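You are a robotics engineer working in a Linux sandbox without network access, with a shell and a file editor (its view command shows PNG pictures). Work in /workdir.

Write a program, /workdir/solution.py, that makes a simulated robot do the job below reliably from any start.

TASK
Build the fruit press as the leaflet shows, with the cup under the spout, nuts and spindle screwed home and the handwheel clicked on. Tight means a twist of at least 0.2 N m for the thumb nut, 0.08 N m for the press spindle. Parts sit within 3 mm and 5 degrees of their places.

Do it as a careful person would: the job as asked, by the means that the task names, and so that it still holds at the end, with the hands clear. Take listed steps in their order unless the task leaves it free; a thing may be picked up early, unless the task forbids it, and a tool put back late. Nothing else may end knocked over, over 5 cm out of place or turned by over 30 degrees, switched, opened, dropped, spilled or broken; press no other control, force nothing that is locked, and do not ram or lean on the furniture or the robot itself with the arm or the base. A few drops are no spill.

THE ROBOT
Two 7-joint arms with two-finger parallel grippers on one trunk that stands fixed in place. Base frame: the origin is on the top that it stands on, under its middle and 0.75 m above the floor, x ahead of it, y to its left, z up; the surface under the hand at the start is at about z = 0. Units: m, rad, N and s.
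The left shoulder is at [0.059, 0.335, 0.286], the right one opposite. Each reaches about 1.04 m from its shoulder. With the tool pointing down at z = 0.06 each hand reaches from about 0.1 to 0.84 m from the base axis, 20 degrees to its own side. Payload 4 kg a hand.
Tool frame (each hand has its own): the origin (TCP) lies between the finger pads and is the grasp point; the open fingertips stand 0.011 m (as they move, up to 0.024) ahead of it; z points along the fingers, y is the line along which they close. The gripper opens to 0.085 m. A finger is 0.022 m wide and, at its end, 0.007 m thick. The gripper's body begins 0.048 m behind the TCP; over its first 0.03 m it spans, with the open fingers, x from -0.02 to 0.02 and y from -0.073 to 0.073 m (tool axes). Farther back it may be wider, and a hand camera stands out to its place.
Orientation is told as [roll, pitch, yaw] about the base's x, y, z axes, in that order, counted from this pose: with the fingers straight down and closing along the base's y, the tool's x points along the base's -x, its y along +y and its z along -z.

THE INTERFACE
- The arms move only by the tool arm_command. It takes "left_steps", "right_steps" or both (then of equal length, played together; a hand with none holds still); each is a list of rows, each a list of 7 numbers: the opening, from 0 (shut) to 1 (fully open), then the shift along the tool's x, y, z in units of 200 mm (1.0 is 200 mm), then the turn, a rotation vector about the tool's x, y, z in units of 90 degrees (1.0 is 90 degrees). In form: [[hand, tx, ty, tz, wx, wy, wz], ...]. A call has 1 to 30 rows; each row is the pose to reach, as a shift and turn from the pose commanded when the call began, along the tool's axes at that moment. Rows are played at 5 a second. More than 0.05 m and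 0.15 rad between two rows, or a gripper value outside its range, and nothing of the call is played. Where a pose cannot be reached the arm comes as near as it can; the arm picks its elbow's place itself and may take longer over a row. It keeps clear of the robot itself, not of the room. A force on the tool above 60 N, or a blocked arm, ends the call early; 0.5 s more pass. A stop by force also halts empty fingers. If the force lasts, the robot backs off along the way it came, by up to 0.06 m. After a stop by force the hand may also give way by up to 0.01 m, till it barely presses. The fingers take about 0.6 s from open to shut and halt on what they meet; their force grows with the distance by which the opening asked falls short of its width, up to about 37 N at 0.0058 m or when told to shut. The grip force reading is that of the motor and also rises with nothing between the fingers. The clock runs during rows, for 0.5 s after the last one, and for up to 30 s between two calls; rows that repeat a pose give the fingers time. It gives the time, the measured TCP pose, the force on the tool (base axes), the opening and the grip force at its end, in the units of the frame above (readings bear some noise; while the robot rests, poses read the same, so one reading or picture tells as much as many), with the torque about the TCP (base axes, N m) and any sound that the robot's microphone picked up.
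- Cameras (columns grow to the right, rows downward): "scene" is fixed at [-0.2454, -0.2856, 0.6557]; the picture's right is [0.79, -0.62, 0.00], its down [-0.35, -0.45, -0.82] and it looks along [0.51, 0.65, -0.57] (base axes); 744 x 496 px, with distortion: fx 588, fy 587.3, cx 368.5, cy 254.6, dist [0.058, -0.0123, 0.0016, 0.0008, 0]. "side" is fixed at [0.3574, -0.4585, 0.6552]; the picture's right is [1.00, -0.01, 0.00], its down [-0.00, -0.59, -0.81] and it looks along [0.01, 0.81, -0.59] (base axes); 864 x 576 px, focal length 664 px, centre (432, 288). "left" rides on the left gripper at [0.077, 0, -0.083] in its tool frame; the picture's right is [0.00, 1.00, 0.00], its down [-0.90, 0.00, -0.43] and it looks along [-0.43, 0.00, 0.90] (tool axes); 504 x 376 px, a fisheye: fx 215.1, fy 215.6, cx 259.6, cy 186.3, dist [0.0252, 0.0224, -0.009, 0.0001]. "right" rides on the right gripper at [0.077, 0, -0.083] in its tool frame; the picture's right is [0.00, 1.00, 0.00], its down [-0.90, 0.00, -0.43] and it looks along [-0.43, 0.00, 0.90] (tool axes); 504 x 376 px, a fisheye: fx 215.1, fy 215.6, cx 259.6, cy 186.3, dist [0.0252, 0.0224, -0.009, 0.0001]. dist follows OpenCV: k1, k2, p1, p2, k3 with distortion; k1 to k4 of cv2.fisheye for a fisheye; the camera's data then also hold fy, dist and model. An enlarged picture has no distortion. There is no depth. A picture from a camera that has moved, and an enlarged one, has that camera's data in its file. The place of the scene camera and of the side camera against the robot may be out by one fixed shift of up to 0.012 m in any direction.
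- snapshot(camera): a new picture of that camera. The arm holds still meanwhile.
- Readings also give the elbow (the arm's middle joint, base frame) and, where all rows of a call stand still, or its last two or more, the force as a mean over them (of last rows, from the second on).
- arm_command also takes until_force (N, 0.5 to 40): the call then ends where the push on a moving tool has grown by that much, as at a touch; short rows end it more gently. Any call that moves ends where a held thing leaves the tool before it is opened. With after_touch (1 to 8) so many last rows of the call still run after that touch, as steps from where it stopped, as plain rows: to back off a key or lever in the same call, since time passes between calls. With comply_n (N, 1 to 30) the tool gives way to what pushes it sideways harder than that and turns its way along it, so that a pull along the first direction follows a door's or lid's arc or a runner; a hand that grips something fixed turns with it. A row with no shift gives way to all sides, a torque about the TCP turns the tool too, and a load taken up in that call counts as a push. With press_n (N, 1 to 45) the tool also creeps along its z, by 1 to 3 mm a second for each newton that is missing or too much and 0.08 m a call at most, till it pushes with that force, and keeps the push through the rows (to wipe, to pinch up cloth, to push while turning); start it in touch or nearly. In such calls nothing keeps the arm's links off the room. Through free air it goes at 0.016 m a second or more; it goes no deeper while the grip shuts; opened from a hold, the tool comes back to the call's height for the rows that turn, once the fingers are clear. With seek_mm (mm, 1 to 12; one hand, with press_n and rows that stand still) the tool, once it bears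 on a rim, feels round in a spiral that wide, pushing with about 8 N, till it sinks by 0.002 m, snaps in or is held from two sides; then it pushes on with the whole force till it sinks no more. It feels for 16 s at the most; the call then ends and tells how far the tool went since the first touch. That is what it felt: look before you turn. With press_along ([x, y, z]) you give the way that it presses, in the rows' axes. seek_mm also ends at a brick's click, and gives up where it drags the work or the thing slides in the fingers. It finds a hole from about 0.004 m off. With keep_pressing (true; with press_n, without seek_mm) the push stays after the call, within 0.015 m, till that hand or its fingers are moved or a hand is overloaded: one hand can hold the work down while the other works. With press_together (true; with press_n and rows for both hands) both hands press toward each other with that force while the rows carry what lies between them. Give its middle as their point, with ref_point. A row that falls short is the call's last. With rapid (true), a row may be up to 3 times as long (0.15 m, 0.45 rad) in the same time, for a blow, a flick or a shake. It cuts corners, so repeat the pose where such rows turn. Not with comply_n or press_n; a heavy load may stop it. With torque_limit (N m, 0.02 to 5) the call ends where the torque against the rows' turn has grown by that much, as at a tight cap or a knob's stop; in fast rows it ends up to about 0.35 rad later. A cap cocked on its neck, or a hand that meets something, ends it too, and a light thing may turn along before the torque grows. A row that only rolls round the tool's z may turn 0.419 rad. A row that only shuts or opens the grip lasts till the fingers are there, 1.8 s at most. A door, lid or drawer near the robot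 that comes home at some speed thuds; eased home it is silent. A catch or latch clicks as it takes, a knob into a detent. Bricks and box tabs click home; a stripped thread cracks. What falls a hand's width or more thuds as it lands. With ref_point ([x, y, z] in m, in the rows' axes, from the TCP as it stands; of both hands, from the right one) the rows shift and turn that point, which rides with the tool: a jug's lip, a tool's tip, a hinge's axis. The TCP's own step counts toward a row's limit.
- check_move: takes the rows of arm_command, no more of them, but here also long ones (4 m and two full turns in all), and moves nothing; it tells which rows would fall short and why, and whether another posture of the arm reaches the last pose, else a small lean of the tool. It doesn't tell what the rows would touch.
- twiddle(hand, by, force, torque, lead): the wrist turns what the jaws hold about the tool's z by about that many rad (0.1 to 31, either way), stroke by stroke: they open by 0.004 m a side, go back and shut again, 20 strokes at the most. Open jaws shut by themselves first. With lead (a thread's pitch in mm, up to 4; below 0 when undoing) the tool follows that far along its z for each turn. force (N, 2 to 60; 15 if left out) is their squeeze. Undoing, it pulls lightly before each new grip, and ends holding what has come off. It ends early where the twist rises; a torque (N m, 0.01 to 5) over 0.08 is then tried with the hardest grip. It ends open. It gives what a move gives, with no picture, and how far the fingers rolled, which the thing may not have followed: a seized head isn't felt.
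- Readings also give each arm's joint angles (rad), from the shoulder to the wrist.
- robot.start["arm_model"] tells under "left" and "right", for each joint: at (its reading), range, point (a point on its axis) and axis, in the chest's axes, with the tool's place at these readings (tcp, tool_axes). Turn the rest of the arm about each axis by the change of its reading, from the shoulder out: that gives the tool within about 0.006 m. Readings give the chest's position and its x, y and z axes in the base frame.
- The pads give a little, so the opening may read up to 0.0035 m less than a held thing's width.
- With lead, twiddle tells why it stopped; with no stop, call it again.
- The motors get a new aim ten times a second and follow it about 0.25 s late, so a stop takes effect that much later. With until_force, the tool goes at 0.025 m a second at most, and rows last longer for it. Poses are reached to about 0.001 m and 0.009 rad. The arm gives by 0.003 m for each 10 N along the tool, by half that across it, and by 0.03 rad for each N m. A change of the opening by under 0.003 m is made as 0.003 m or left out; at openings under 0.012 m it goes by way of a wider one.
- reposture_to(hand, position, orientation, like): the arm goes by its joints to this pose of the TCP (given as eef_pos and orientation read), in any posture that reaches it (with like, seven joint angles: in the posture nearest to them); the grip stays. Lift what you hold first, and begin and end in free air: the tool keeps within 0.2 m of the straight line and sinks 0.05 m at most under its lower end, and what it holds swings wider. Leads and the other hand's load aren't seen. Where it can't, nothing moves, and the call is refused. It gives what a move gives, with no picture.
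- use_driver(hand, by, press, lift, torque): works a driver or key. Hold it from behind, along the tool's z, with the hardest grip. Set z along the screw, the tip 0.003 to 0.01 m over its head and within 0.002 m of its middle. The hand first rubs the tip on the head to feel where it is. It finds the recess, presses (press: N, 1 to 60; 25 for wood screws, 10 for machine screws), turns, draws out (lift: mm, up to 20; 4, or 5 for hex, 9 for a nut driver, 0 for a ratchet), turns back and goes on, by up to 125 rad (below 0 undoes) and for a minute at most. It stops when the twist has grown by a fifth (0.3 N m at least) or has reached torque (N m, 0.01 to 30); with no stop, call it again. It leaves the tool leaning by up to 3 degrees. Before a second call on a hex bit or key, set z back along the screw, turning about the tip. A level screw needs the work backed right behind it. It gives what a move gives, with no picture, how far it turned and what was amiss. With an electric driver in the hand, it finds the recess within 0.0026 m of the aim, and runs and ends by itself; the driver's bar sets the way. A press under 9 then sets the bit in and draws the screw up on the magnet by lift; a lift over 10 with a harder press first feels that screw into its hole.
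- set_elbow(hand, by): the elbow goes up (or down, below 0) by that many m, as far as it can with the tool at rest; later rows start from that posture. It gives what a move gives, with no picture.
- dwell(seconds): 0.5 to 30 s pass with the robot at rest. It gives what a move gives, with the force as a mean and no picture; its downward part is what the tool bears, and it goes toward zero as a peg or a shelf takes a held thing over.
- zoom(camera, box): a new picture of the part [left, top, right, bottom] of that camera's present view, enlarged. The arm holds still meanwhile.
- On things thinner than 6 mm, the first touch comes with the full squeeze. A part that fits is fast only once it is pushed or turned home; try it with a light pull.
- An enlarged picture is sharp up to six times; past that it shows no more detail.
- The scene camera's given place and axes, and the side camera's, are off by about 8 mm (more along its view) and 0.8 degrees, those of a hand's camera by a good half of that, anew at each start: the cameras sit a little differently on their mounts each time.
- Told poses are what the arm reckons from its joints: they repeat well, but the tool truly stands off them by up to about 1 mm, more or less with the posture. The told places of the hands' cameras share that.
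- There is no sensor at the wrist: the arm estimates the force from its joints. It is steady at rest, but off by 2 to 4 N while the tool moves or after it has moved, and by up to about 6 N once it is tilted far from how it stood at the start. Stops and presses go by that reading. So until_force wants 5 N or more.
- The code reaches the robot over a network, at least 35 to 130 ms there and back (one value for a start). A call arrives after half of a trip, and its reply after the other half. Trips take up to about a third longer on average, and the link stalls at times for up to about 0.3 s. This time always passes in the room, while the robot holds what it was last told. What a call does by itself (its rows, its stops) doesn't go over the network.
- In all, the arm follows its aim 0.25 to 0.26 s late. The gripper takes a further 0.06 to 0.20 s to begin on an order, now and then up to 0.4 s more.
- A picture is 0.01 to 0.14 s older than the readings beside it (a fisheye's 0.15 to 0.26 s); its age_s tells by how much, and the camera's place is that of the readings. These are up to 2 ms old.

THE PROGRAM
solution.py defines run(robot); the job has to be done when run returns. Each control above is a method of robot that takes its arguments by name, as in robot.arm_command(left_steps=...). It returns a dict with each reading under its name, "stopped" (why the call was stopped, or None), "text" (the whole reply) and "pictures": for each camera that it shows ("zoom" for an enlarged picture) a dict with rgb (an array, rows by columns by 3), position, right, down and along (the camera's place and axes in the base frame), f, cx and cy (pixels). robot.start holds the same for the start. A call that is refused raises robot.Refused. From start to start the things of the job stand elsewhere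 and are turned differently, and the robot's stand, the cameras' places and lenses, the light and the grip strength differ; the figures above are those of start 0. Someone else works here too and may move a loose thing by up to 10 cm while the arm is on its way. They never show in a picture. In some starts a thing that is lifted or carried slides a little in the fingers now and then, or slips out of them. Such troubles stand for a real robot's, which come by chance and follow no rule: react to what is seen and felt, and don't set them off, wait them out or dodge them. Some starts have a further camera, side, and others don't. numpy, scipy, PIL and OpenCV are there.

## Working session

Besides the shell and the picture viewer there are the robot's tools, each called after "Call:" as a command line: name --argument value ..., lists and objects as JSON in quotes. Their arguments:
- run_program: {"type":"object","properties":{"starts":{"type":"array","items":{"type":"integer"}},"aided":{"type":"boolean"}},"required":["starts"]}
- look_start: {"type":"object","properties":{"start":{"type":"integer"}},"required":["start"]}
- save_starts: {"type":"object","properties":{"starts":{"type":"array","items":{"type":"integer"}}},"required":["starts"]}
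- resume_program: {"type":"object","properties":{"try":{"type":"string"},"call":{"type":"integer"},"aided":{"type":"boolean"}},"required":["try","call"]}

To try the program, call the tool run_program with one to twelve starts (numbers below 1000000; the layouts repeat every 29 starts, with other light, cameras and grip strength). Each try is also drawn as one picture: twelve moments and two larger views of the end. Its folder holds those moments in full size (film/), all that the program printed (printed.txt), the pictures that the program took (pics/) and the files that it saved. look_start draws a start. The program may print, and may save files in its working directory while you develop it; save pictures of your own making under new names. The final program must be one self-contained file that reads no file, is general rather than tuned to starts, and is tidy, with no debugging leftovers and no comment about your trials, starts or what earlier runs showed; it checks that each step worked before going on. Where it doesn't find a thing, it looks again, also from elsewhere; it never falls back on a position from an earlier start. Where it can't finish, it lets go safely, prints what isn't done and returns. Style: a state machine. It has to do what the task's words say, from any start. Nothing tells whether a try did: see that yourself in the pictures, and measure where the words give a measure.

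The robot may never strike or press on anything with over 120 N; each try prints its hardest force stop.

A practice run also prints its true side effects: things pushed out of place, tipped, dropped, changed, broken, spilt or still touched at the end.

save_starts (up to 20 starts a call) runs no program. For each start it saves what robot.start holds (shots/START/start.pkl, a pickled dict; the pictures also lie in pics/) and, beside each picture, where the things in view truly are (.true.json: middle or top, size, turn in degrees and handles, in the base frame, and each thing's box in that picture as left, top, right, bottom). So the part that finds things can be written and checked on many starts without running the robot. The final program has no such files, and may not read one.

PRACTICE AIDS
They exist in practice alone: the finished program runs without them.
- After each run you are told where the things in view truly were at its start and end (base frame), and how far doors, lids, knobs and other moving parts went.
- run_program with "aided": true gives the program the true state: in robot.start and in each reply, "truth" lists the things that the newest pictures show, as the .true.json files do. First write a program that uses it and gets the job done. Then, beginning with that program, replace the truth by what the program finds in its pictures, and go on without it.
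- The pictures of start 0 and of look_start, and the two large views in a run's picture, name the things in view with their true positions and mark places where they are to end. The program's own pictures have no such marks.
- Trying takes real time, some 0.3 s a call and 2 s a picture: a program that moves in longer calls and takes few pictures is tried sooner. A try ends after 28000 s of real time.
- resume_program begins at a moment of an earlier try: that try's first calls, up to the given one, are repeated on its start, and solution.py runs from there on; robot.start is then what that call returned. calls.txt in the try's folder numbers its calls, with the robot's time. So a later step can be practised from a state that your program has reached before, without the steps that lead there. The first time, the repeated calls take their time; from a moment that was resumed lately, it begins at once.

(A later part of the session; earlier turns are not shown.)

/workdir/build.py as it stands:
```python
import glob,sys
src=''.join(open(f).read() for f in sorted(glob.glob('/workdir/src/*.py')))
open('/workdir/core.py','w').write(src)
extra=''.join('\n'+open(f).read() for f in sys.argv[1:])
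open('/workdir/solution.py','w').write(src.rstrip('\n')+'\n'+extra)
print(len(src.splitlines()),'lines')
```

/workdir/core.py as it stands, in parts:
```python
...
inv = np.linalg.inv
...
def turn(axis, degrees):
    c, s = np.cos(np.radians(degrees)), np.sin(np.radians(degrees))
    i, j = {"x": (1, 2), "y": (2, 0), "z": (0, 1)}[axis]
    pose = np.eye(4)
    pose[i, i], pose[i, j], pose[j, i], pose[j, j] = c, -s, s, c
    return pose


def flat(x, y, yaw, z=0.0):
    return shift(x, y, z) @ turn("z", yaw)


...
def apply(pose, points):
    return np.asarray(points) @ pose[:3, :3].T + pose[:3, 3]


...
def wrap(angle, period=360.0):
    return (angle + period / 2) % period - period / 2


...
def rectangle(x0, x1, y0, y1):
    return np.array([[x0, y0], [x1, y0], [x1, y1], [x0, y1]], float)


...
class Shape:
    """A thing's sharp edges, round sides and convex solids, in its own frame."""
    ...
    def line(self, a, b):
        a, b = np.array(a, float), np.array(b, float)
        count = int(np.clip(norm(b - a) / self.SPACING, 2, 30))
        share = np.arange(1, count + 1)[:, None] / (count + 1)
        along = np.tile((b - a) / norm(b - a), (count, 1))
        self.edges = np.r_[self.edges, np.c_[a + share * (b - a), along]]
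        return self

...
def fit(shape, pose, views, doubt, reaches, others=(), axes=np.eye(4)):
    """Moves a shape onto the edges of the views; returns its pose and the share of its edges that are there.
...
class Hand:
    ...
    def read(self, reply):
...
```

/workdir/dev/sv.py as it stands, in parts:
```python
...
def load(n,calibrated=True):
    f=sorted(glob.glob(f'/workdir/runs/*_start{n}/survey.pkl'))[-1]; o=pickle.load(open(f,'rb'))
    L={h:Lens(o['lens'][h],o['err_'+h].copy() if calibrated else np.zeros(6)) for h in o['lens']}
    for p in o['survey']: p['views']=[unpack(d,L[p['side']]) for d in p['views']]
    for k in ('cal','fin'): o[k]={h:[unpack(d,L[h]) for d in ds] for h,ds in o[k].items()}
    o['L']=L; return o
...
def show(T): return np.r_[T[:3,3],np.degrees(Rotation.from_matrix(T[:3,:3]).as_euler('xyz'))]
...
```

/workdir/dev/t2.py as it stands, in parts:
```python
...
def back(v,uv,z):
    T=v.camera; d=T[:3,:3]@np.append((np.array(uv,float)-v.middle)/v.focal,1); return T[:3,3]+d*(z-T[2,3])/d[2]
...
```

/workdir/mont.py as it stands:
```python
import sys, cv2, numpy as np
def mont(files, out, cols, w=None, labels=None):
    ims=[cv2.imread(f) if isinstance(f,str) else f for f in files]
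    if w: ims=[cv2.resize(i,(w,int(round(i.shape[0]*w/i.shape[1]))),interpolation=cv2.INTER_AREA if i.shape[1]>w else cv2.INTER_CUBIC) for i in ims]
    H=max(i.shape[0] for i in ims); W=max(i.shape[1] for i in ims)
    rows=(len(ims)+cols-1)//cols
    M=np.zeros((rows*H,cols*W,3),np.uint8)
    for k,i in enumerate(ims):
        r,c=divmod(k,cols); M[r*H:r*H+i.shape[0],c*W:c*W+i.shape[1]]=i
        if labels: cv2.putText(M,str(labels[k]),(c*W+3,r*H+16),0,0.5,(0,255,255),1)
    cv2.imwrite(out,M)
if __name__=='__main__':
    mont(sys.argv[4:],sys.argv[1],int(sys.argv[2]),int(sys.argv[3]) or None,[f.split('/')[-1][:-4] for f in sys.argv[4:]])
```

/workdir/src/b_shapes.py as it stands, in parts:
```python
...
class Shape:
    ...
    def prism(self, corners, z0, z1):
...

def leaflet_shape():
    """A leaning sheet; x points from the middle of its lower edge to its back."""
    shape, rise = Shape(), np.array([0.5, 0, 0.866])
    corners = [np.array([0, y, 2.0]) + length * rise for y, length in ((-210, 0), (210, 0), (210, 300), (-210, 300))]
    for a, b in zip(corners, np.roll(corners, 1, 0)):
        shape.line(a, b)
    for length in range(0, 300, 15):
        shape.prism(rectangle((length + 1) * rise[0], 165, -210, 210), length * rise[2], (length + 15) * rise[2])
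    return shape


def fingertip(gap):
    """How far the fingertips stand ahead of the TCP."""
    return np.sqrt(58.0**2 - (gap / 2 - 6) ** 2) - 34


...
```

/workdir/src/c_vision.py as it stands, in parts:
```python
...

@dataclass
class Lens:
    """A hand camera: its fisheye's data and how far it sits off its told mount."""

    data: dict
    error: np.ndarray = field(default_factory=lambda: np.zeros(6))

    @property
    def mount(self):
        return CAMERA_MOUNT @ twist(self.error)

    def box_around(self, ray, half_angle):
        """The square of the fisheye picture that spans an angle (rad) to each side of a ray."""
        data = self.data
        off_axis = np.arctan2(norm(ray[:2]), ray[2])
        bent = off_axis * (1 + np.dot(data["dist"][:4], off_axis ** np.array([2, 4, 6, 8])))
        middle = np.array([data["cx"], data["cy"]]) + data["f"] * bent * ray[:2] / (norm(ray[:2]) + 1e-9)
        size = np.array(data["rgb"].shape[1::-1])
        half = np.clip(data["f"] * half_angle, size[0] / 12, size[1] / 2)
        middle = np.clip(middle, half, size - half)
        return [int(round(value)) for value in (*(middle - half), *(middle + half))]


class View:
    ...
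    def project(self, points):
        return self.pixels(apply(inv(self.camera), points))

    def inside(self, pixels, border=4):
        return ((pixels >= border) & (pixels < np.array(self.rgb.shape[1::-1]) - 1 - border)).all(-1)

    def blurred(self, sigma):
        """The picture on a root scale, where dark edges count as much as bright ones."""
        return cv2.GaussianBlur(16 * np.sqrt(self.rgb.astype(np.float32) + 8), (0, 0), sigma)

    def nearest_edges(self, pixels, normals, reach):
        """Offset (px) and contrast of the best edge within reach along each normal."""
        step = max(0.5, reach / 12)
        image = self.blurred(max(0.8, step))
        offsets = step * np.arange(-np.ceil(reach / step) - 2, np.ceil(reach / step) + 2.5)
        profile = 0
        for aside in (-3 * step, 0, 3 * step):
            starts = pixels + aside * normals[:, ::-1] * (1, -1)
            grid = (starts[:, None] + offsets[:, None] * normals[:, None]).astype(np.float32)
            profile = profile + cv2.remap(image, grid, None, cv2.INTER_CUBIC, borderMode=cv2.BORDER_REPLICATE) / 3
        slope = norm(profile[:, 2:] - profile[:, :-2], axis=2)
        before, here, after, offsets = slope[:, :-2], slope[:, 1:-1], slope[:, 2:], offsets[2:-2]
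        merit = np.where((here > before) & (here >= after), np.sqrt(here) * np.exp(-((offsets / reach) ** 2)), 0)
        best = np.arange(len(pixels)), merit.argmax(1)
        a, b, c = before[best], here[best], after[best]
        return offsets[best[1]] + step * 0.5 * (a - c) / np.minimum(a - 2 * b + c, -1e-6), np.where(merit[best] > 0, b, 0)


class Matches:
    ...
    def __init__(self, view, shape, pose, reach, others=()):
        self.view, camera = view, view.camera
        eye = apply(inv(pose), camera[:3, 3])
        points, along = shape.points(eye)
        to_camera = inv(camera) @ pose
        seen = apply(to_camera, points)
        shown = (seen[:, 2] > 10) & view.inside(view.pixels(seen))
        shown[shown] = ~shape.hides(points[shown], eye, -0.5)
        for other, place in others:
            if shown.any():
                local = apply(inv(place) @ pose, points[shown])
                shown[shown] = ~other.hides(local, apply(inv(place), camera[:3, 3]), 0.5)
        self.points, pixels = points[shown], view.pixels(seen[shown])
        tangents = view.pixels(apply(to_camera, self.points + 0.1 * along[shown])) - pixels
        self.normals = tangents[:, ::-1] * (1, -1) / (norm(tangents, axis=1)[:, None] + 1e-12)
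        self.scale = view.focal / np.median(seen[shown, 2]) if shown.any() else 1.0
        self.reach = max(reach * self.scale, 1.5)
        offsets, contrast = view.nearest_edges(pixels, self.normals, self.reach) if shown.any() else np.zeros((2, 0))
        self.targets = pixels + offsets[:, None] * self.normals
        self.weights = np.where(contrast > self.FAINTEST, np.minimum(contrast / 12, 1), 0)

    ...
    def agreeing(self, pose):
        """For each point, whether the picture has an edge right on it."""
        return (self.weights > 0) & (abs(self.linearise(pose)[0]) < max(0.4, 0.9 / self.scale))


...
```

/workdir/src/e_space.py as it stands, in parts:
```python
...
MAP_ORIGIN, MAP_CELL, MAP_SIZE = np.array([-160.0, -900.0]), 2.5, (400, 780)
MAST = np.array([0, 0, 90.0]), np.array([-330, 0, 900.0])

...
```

View /workdir/tmp/m.png

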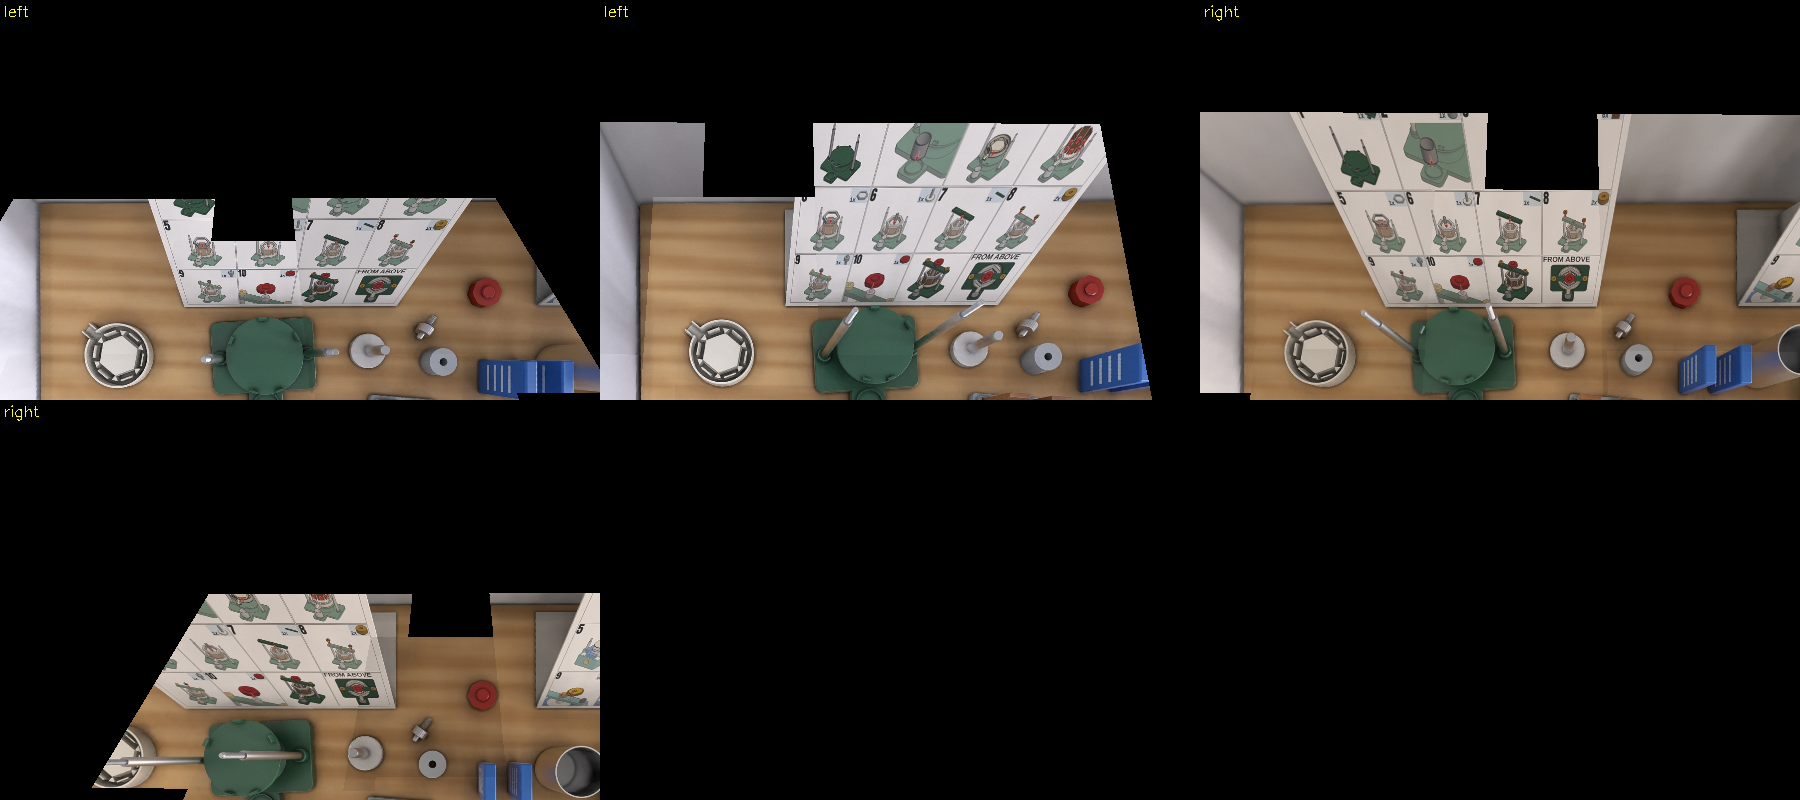

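```bash
cd /workdir/dev; cat > s4.py <<'E'
from sv import *
import json
o=load(5); vs=[v for p in o['survey'] for v in p['views']]
best=[]
for W in (208,210,212,214):
  for lean in (50,55,60,65):
    sh=Shape().line((0,-W,2),(0,W,2)).line((0,-W,2),(0,-W,250)).line((0,W,2),(0,W,250))
    P,sc=fit(sh,flat(540,15,0)@turn('y',90-lean),vs,(10,10,1,.1,5,2),(12,8,6,4,3,2,1.5)); print(W,lean,show(P),round(sc,2))
    best.append((sc,W,P))
sc,W,P=max(best,key=lambda b:b[0])
c=json.load(open('/workdir/shots/5/pics/000_scene.json')); print(c)
im=cv2.imread('/workdir/shots/5/pics/000_scene.png')
R=np.array([c['right'],c['down'],c['along']])
for L in (0,250,280,300,320,340):
  for y in (-W,W):
    q=R@(apply(P,(0,y,L))/1000-c['position']); u=cv2.projectPoints(q[None],np.zeros(3),np.zeros(3),np.array([[c['f'],0,c['cx']],[0,c.get('fy',c['f']),c['cy']],[0,0,1]]),np.array(c.get('dist',[0]*5),float))[0].ravel()
    cv2.circle(im,tuple(int(a) for a in u),2,(0,0,255),-1)
cv2.imwrite('/workdir/tmp/m.png',cv2.resize(im,None,fx=1.5,fy=1.5))
E
python3 s4.py
```

```text
208 50 [537.14  18.47  -3.18  -0.29  32.93  -0.22] 0.51
208 55 [537.16  16.55  -0.34  -0.14  30.59  -0.46] 0.57
208 60 [537.16  16.52  -0.24  -0.08  30.54  -0.37] 0.57
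208 65 [535.    17.11   4.48   0.59  29.73   1.23] 0.5
210 50 [536.16  16.17   3.22   0.3   35.31   0.44] 0.48
210 55 [536.03  18.93   1.58  -0.92  34.06  -1.41] 0.35
210 60 [536.42  19.03   2.89   0.1   30.21   0.26] 0.6
210 65 [536.47  19.01   2.7    0.08  30.17   0.25] 0.6
212 50 [536.47  17.99   1.14   0.3   35.61   0.31] 0.46
212 55 [536.07  18.45   3.37   0.36  34.92   0.45] 0.51
212 60 [536.56  20.36   1.82   0.12  30.28   0.25] 0.64
212 65 [536.55  20.44   1.59   0.11  30.22   0.22] 0.65
214 50 [536.33  17.54   3.29   0.48  38.16   0.72] 0.45
214 55 [536.34  19.03   2.98   0.32  36.01   0.52] 0.46
214 60 [539.16  21.71  -4.14  -0.63  30.41  -1.18] 0.61
214 65 [538.97  23.01  -5.18  -0.88  30.36  -1.82] 0.63
{'position': [-0.111, -0.4933, 0.9282], 'right': [0.794, -0.6079, 0.0], 'down': [-0.4649, -0.6071, -0.6444], 'along': [0.3918, 0.5117, -0.7647], 'f': 668.4, 'cx': 368.5, 'cy': 254.6, 'fy': 667.6, 'dist': [0.058, -0.0123, 0.0016, 0.0008, 0], 'model': 'radial', 'age_s': 0.052}
```

View /workdir/tmp/m.png

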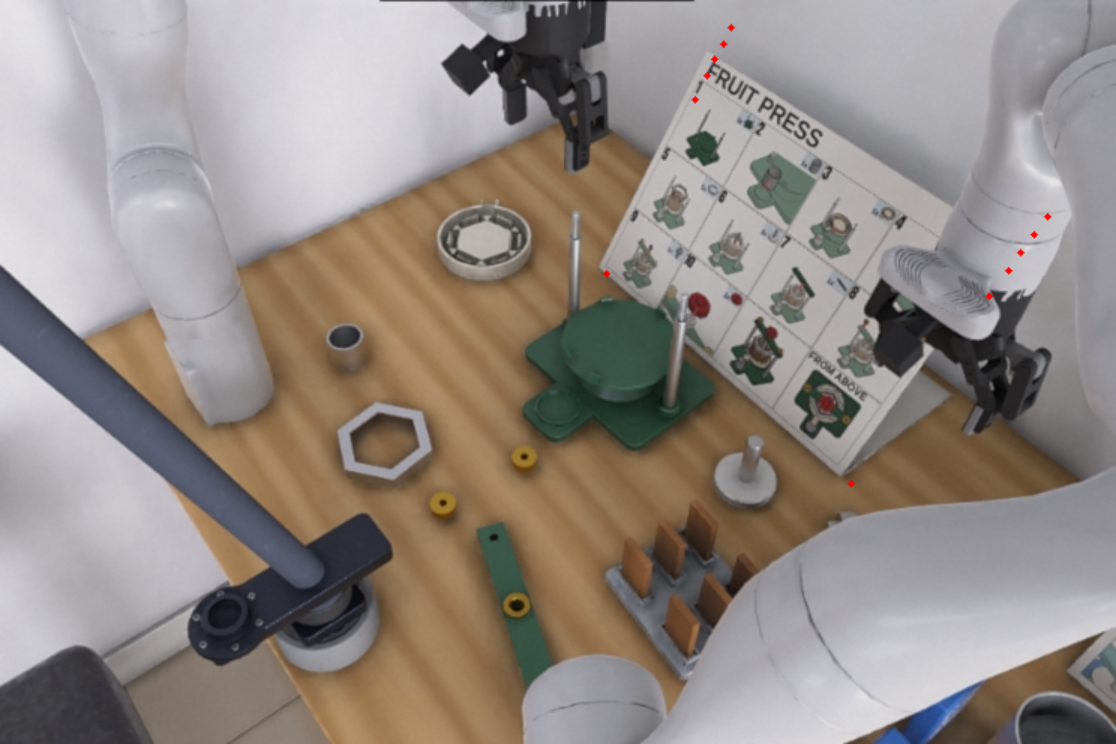

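```bash
cd /workdir/dev; cat > s5.py <<'E'
from sv import *
import json
def ray(n,u):
    c=json.load(open(f'/workdir/shots/{n}/pics/000_scene.json')); R=np.array([c['right'],c['down'],c['along']])
    q=cv2.undistortPoints(np.array([[u]],float),np.array([[c['f'],0,c['cx']],[0,c['fy'],c['cy']],[0,0,1]]),np.array(c['dist'],float)).ravel()
    return np.array(c['position'])*1000,R.T@[*q,1]
pl=[]
for n,a,b in ((0,(365,470),(172,0)),(5,(305/1.5,565/1.5),(0,307/1.5))):
    c,r1=ray(n,a); _,r2=ray(n,b); nn=np.cross(r1,r2); pl.append((nn,nn@c))
for z in (100,200,400,600,800):
    print(z,np.linalg.solve([p[0][:2] for p in pl],[p[1]-p[0][2]*z for p in pl]))
for u in ((388,548),(365,515),(195,630),(230,660),(330,660)):
    c,r=ray(5,np.array(u)/1.5); print(u,[ (c+r*(z-c[2])/r[2])[:2] for z in (0,100)])
E
python3 s5.py
```

```text
100 [-5.34 22.55]
200 [-31.1   19.58]
400 [-82.62  13.63]
600 [-134.15    7.68]
800 [-185.67    1.73]
(388, 548) [array([86.02, 51.12]), array([64.8 , -7.53])]
(365, 515) [array([ 87.72, 101.62]), array([66.31, 37.53])]
(195, 630) [array([-113.55,   88.04]), array([-113.27,   25.41])]
(230, 660) [array([-100.14,   37.77]), array([-101.31,  -19.44])]
(330, 660) [array([-23.72, -21.81]), array([-33.13, -72.61])]
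```

```bash
cd /workdir/dev; cat > s6.py <<'E'
from sv import *
def chroma(rgb):
    logs=np.log(cv2.blur(np.asarray(rgb,np.float32),(3,3))+4); return logs[...,::2]-logs[...,1:2]
def wood(c):
    c=c.reshape(-1,2); m=(c[:,0]>.1)&(c[:,0]<.6)&(c[:,1]>-.9)&(c[:,1]<-.15); return np.median(c[m],0),m.mean()
for n in range(20):
    o=load(n); s=''
    for h in ('left','right'):
        a,f=wood(chroma(o['lens'][h]['rgb'])); b,_=wood(np.concatenate([chroma(v.rgb) for p in o['survey'] if p['side']==h for v in p['views']]))
        s+=f'{h} {a} {f:.2f} d {b-a} | '
    print(n,s)
E
python3 s6.py
```

```text
0 left [ 0.18 -0.23] 0.26 d [ 0.01 -0.  ] | right [ 0.18 -0.23] 0.26 d [ 0.01 -0.01] | 
1 left [ 0.23 -0.37] 0.26 d [0. 0.] | right [ 0.21 -0.33] 0.27 d [0. 0.] | 
2 left [ 0.18 -0.29] 0.32 d [ 0.01 -0.  ] | right [ 0.22 -0.3 ] 0.28 d [0. 0.] | 
3 left [ 0.2  -0.29] 0.24 d [ 0.01 -0.  ] | right [ 0.2  -0.27] 0.28 d [0.01 0.  ] | 
4 left [ 0.24 -0.34] 0.29 d [0. 0.] | right [ 0.25 -0.35] 0.31 d [0. 0.] | 
5 left [ 0.22 -0.3 ] 0.32 d [ 0. -0.] | right [ 0.26 -0.37] 0.32 d [-0. -0.] | 
6 left [ 0.24 -0.37] 0.31 d [ 0.01 -0.01] | right [ 0.23 -0.36] 0.34 d [ 0.01 -0.01] | 
7 left [ 0.25 -0.33] 0.34 d [ 0.01 -0.  ] | right [ 0.21 -0.31] 0.31 d [ 0.01 -0.  ] | 
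8 left [ 0.23 -0.28] 0.26 d [ 0.01 -0.  ] | right [ 0.22 -0.28] 0.35 d [0.01 0.  ] | 
9 left [ 0.21 -0.29] 0.28 d [ 0.01 -0.  ] | right [ 0.23 -0.33] 0.28 d [0.01 0.01] | 
10 left [ 0.2  -0.28] 0.33 d [ 0.01 -0.  ] | right [ 0.23 -0.32] 0.32 d [ 0.01 -0.  ] | 
11 left [ 0.2  -0.29] 0.28 d [ 0. -0.] | right [ 0.2  -0.28] 0.36 d [ 0.01 -0.01] | 
12 left [ 0.18 -0.29] 0.27 d [0.01 0.  ] | right [ 0.19 -0.29] 0.28 d [0.01 0.01] | 
13 left [ 0.23 -0.37] 0.29 d [ 0.02 -0.  ] | right [ 0.26 -0.37] 0.30 d [ 0.01 -0.  ] | 
14 left [ 0.16 -0.3 ] 0.32 d [ 0.01 -0.  ] | right [ 0.21 -0.35] 0.32 d [0. 0.] | 
15 left [ 0.19 -0.29] 0.29 d [ 0. -0.] | right [ 0.2  -0.29] 0.35 d [0. 0.] | 
16 left [ 0.21 -0.34] 0.32 d [ 0.01 -0.  ] | right [ 0.24 -0.35] 0.29 d [0. 0.] | 
17 left [ 0.18 -0.28] 0.29 d [ 0. -0.] | right [ 0.17 -0.28] 0.28 d [-0.  0.] | 
18 left [ 0.27 -0.35] 0.31 d [ 0. -0.] | right [ 0.22 -0.32] 0.32 d [-0.   -0.01] | 
19 left [ 0.16 -0.28] 0.24 d [ 0.01 -0.  ] | right [ 0.23 -0.33] 0.33 d [ 0.01 -0.  ] | 
```

```bash
cd /workdir; python3 - <<'E'
import re
p='src/c_vision.py'; s=open(p).read()
s=s.replace('''

@dataclass
class Lens:
    """A hand camera: its fisheye's data and how far it sits off its told mount."""

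    data: dict
    error: np.ndarray = field(default_factory=lambda: np.zeros(6))
''','''TINTS = {"wood": (0, 0), "grey": (-0.22, 0.33), "green": (-0.63, 0.15), "red": (0.76, 0.28), "brass": (0.04, -0.65), "blue": (-1.0, 0.9)}
DIRECTIONS = 8


def chroma(rgb):
    """The logarithms of red and of blue over green."""
    logs = np.log(cv2.blur(np.asarray(rgb, np.float32), (3, 3)) + 4)
    return logs[..., ::2] - logs[..., 1:2]


def direction_of(x, y):
    return np.rint(np.arctan2(y, x) * DIRECTIONS / np.pi).astype(int) % DIRECTIONS


class Lens:
    """A hand camera: its fisheye's data, how it renders the table's wood, and how far it sits off its told mount."""

    def __init__(self, picture):
        self.data, self.error = picture, np.zeros(6)
        colours = chroma(picture["rgb"]).reshape(-1, 2)
        self.wood = np.median(colours[(abs(colours - (0.35, -0.52)) < (0.25, 0.37)).all(1)], 0)
''')
s=s.replace('''    @property
    def camera(self):
        return self.tool @ self.lens.mount
''','''    @property
    def camera(self):
        return self.tool @ self.lens.mount

    @property
    def eye(self):
        return self.camera[:3, 3]
''')
old=s[s.index("    def blurred(self"):s.index("        profile = 0\n")]
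s=s.replace(old,'''    def shows(self, points, border=4):
        return self.inside(self.project(points), border)

    def scale_at(self, point):
        """Pixels for each mm."""
        return self.focal / max(apply(inv(self.camera), point)[2], 1)

    @functools.cached_property
    def levels(self):
        """The picture on a root scale, where dark edges count as much as bright ones."""
        return np.uint8(15.7 * np.sqrt(self.rgb + np.float32(8)) + 0.5)

    @functools.cached_property
    def tints(self):
        colours = chroma(self.rgb) - np.float32(self.lens.wood)
        return np.uint8(np.argmin([((colours - np.float32(tint)) ** 2).sum(-1) for tint in TINTS.values()], 0))

    def tinted(self, tint):
        return self.tints == list(TINTS).index(tint)

    @functools.cached_property
    def edge_distances(self):
        """At half size, for each direction of the normal, the distance (px of the full size) to the nearest edge."""
        image = cv2.pyrDown(self.levels)
        edges = cv2.Canny(image, 14, 28, L2gradient=True) > 0
        dx, dy = (cv2.Sobel(image, cv2.CV_32F, *order) for order in ((1, 0), (0, 1)))
        angles = np.arctan2(2 * (dx * dy).sum(-1), (dx * dx - dy * dy).sum(-1)) * DIRECTIONS / (2 * np.pi)
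        masks = [edges & (abs(wrap(angles - k, DIRECTIONS)) < 0.9) for k in range(DIRECTIONS)]
        return np.uint8([np.minimum(2 * cv2.distanceTransform(np.uint8(~mask), cv2.DIST_L2, 3), 255) for mask in masks])

    def silhouette(self, shape, pose):
        mask = np.zeros(self.rgb.shape[:2], np.uint8)
        for vertices, _ in shape.solids:
            pixels = self.project(apply(pose, vertices)).clip(-3000, 3000)
            cv2.fillConvexPoly(mask, cv2.convexHull(np.int32(np.rint(pixels))), 1)
        return mask > 0

    def nearest_edges(self, pixels, normals, reach):
        """Offset (px) and contrast of the best edge within reach along each normal."""
        step = max(0.5, reach / 12)
        low, high = np.int32(pixels.min(0) - 2 * reach - 6).clip(0), np.int32(pixels.max(0) + 2 * reach + 7)
        image = cv2.GaussianBlur(np.float32(self.levels[low[1]:high[1], low[0]:high[0]]), (0, 0), max(0.8, step))
        offsets = step * np.arange(-np.ceil(reach / step) - 2, np.ceil(reach / step) + 2.5)
''')
s=s.replace("starts = pixels + aside * normals","starts = pixels - low + aside * normals")
s=s.replace("self.view, camera = view, view.camera","self.view, self.tolerance, camera = view, 0.57 * reach, view.camera")
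s=s.replace("< max(0.4, 0.9 / self.scale))","< max(self.tolerance, 0.9 / self.scale))")
open(p,'w').write(s)
p='src/b_shapes.py'; s=open(p).read()
old=s[s.index("def leaflet_shape"):s.index("def fingertip")]
s=s.replace(old,'''def leaflet_shape():
    """A leaning board; x points from the middle of its lower edge to its back."""
    shape, rise = Shape(), np.array([0.5, 0, 0.866])
    corners = [np.array([0, y, 2.0]) + length * rise for y, length in ((-212, 0), (212, 0), (212, 300), (-212, 300))]
    for a, b in zip(corners, np.roll(corners, 1, 0)):
        shape.line(a, b)
    for length in range(0, 300, 15):
        shape.prism(rectangle((length + 1) * rise[0], 165, -211, 211), length * rise[2], (length + 15) * rise[2])
    return shape


''')
open(p,'w').write(s)
p='src/e_space.py'; s=open(p).read()
s=s.replace("np.array([-330, 0, 900.0])","np.array([-210, 0, 900.0])")
open(p,'w').write(s)
E
sed -i 's/L={h:Lens(o\[.lens.\]\[h\],o\[.err_.+h\].copy() if calibrated else np.zeros(6)) for h in o\[.lens.\]}/L={h:Lens(o["lens"][h]) for h in o["lens"]}\n    for h in L: L[h].error=o["err_"+h]*calibrated/' dev/sv.py
python3 build.py; cd dev; cat > s7.py <<'E'
from sv import *
o=load(int(sys.argv[1])); ims=[]
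col=np.uint8([(60,110,160),(200,200,200),(0,140,0),(0,0,255),(0,255,255),(255,0,0)])
for v in o['survey'][int(sys.argv[2])]['views'][:4]:
    e=cv2.resize(np.uint8(v.edge_distances.min(0)==0)*255,None,fx=2,fy=2,interpolation=cv2.INTER_NEAREST)
    ims+=[v.rgb[...,::-1].copy(),col[v.tints],np.dstack([e]*3)]
mont(ims,'/workdir/tmp/m.png',6,330)
E
python3 s7.py 3 0
```

```text
890 lines
```

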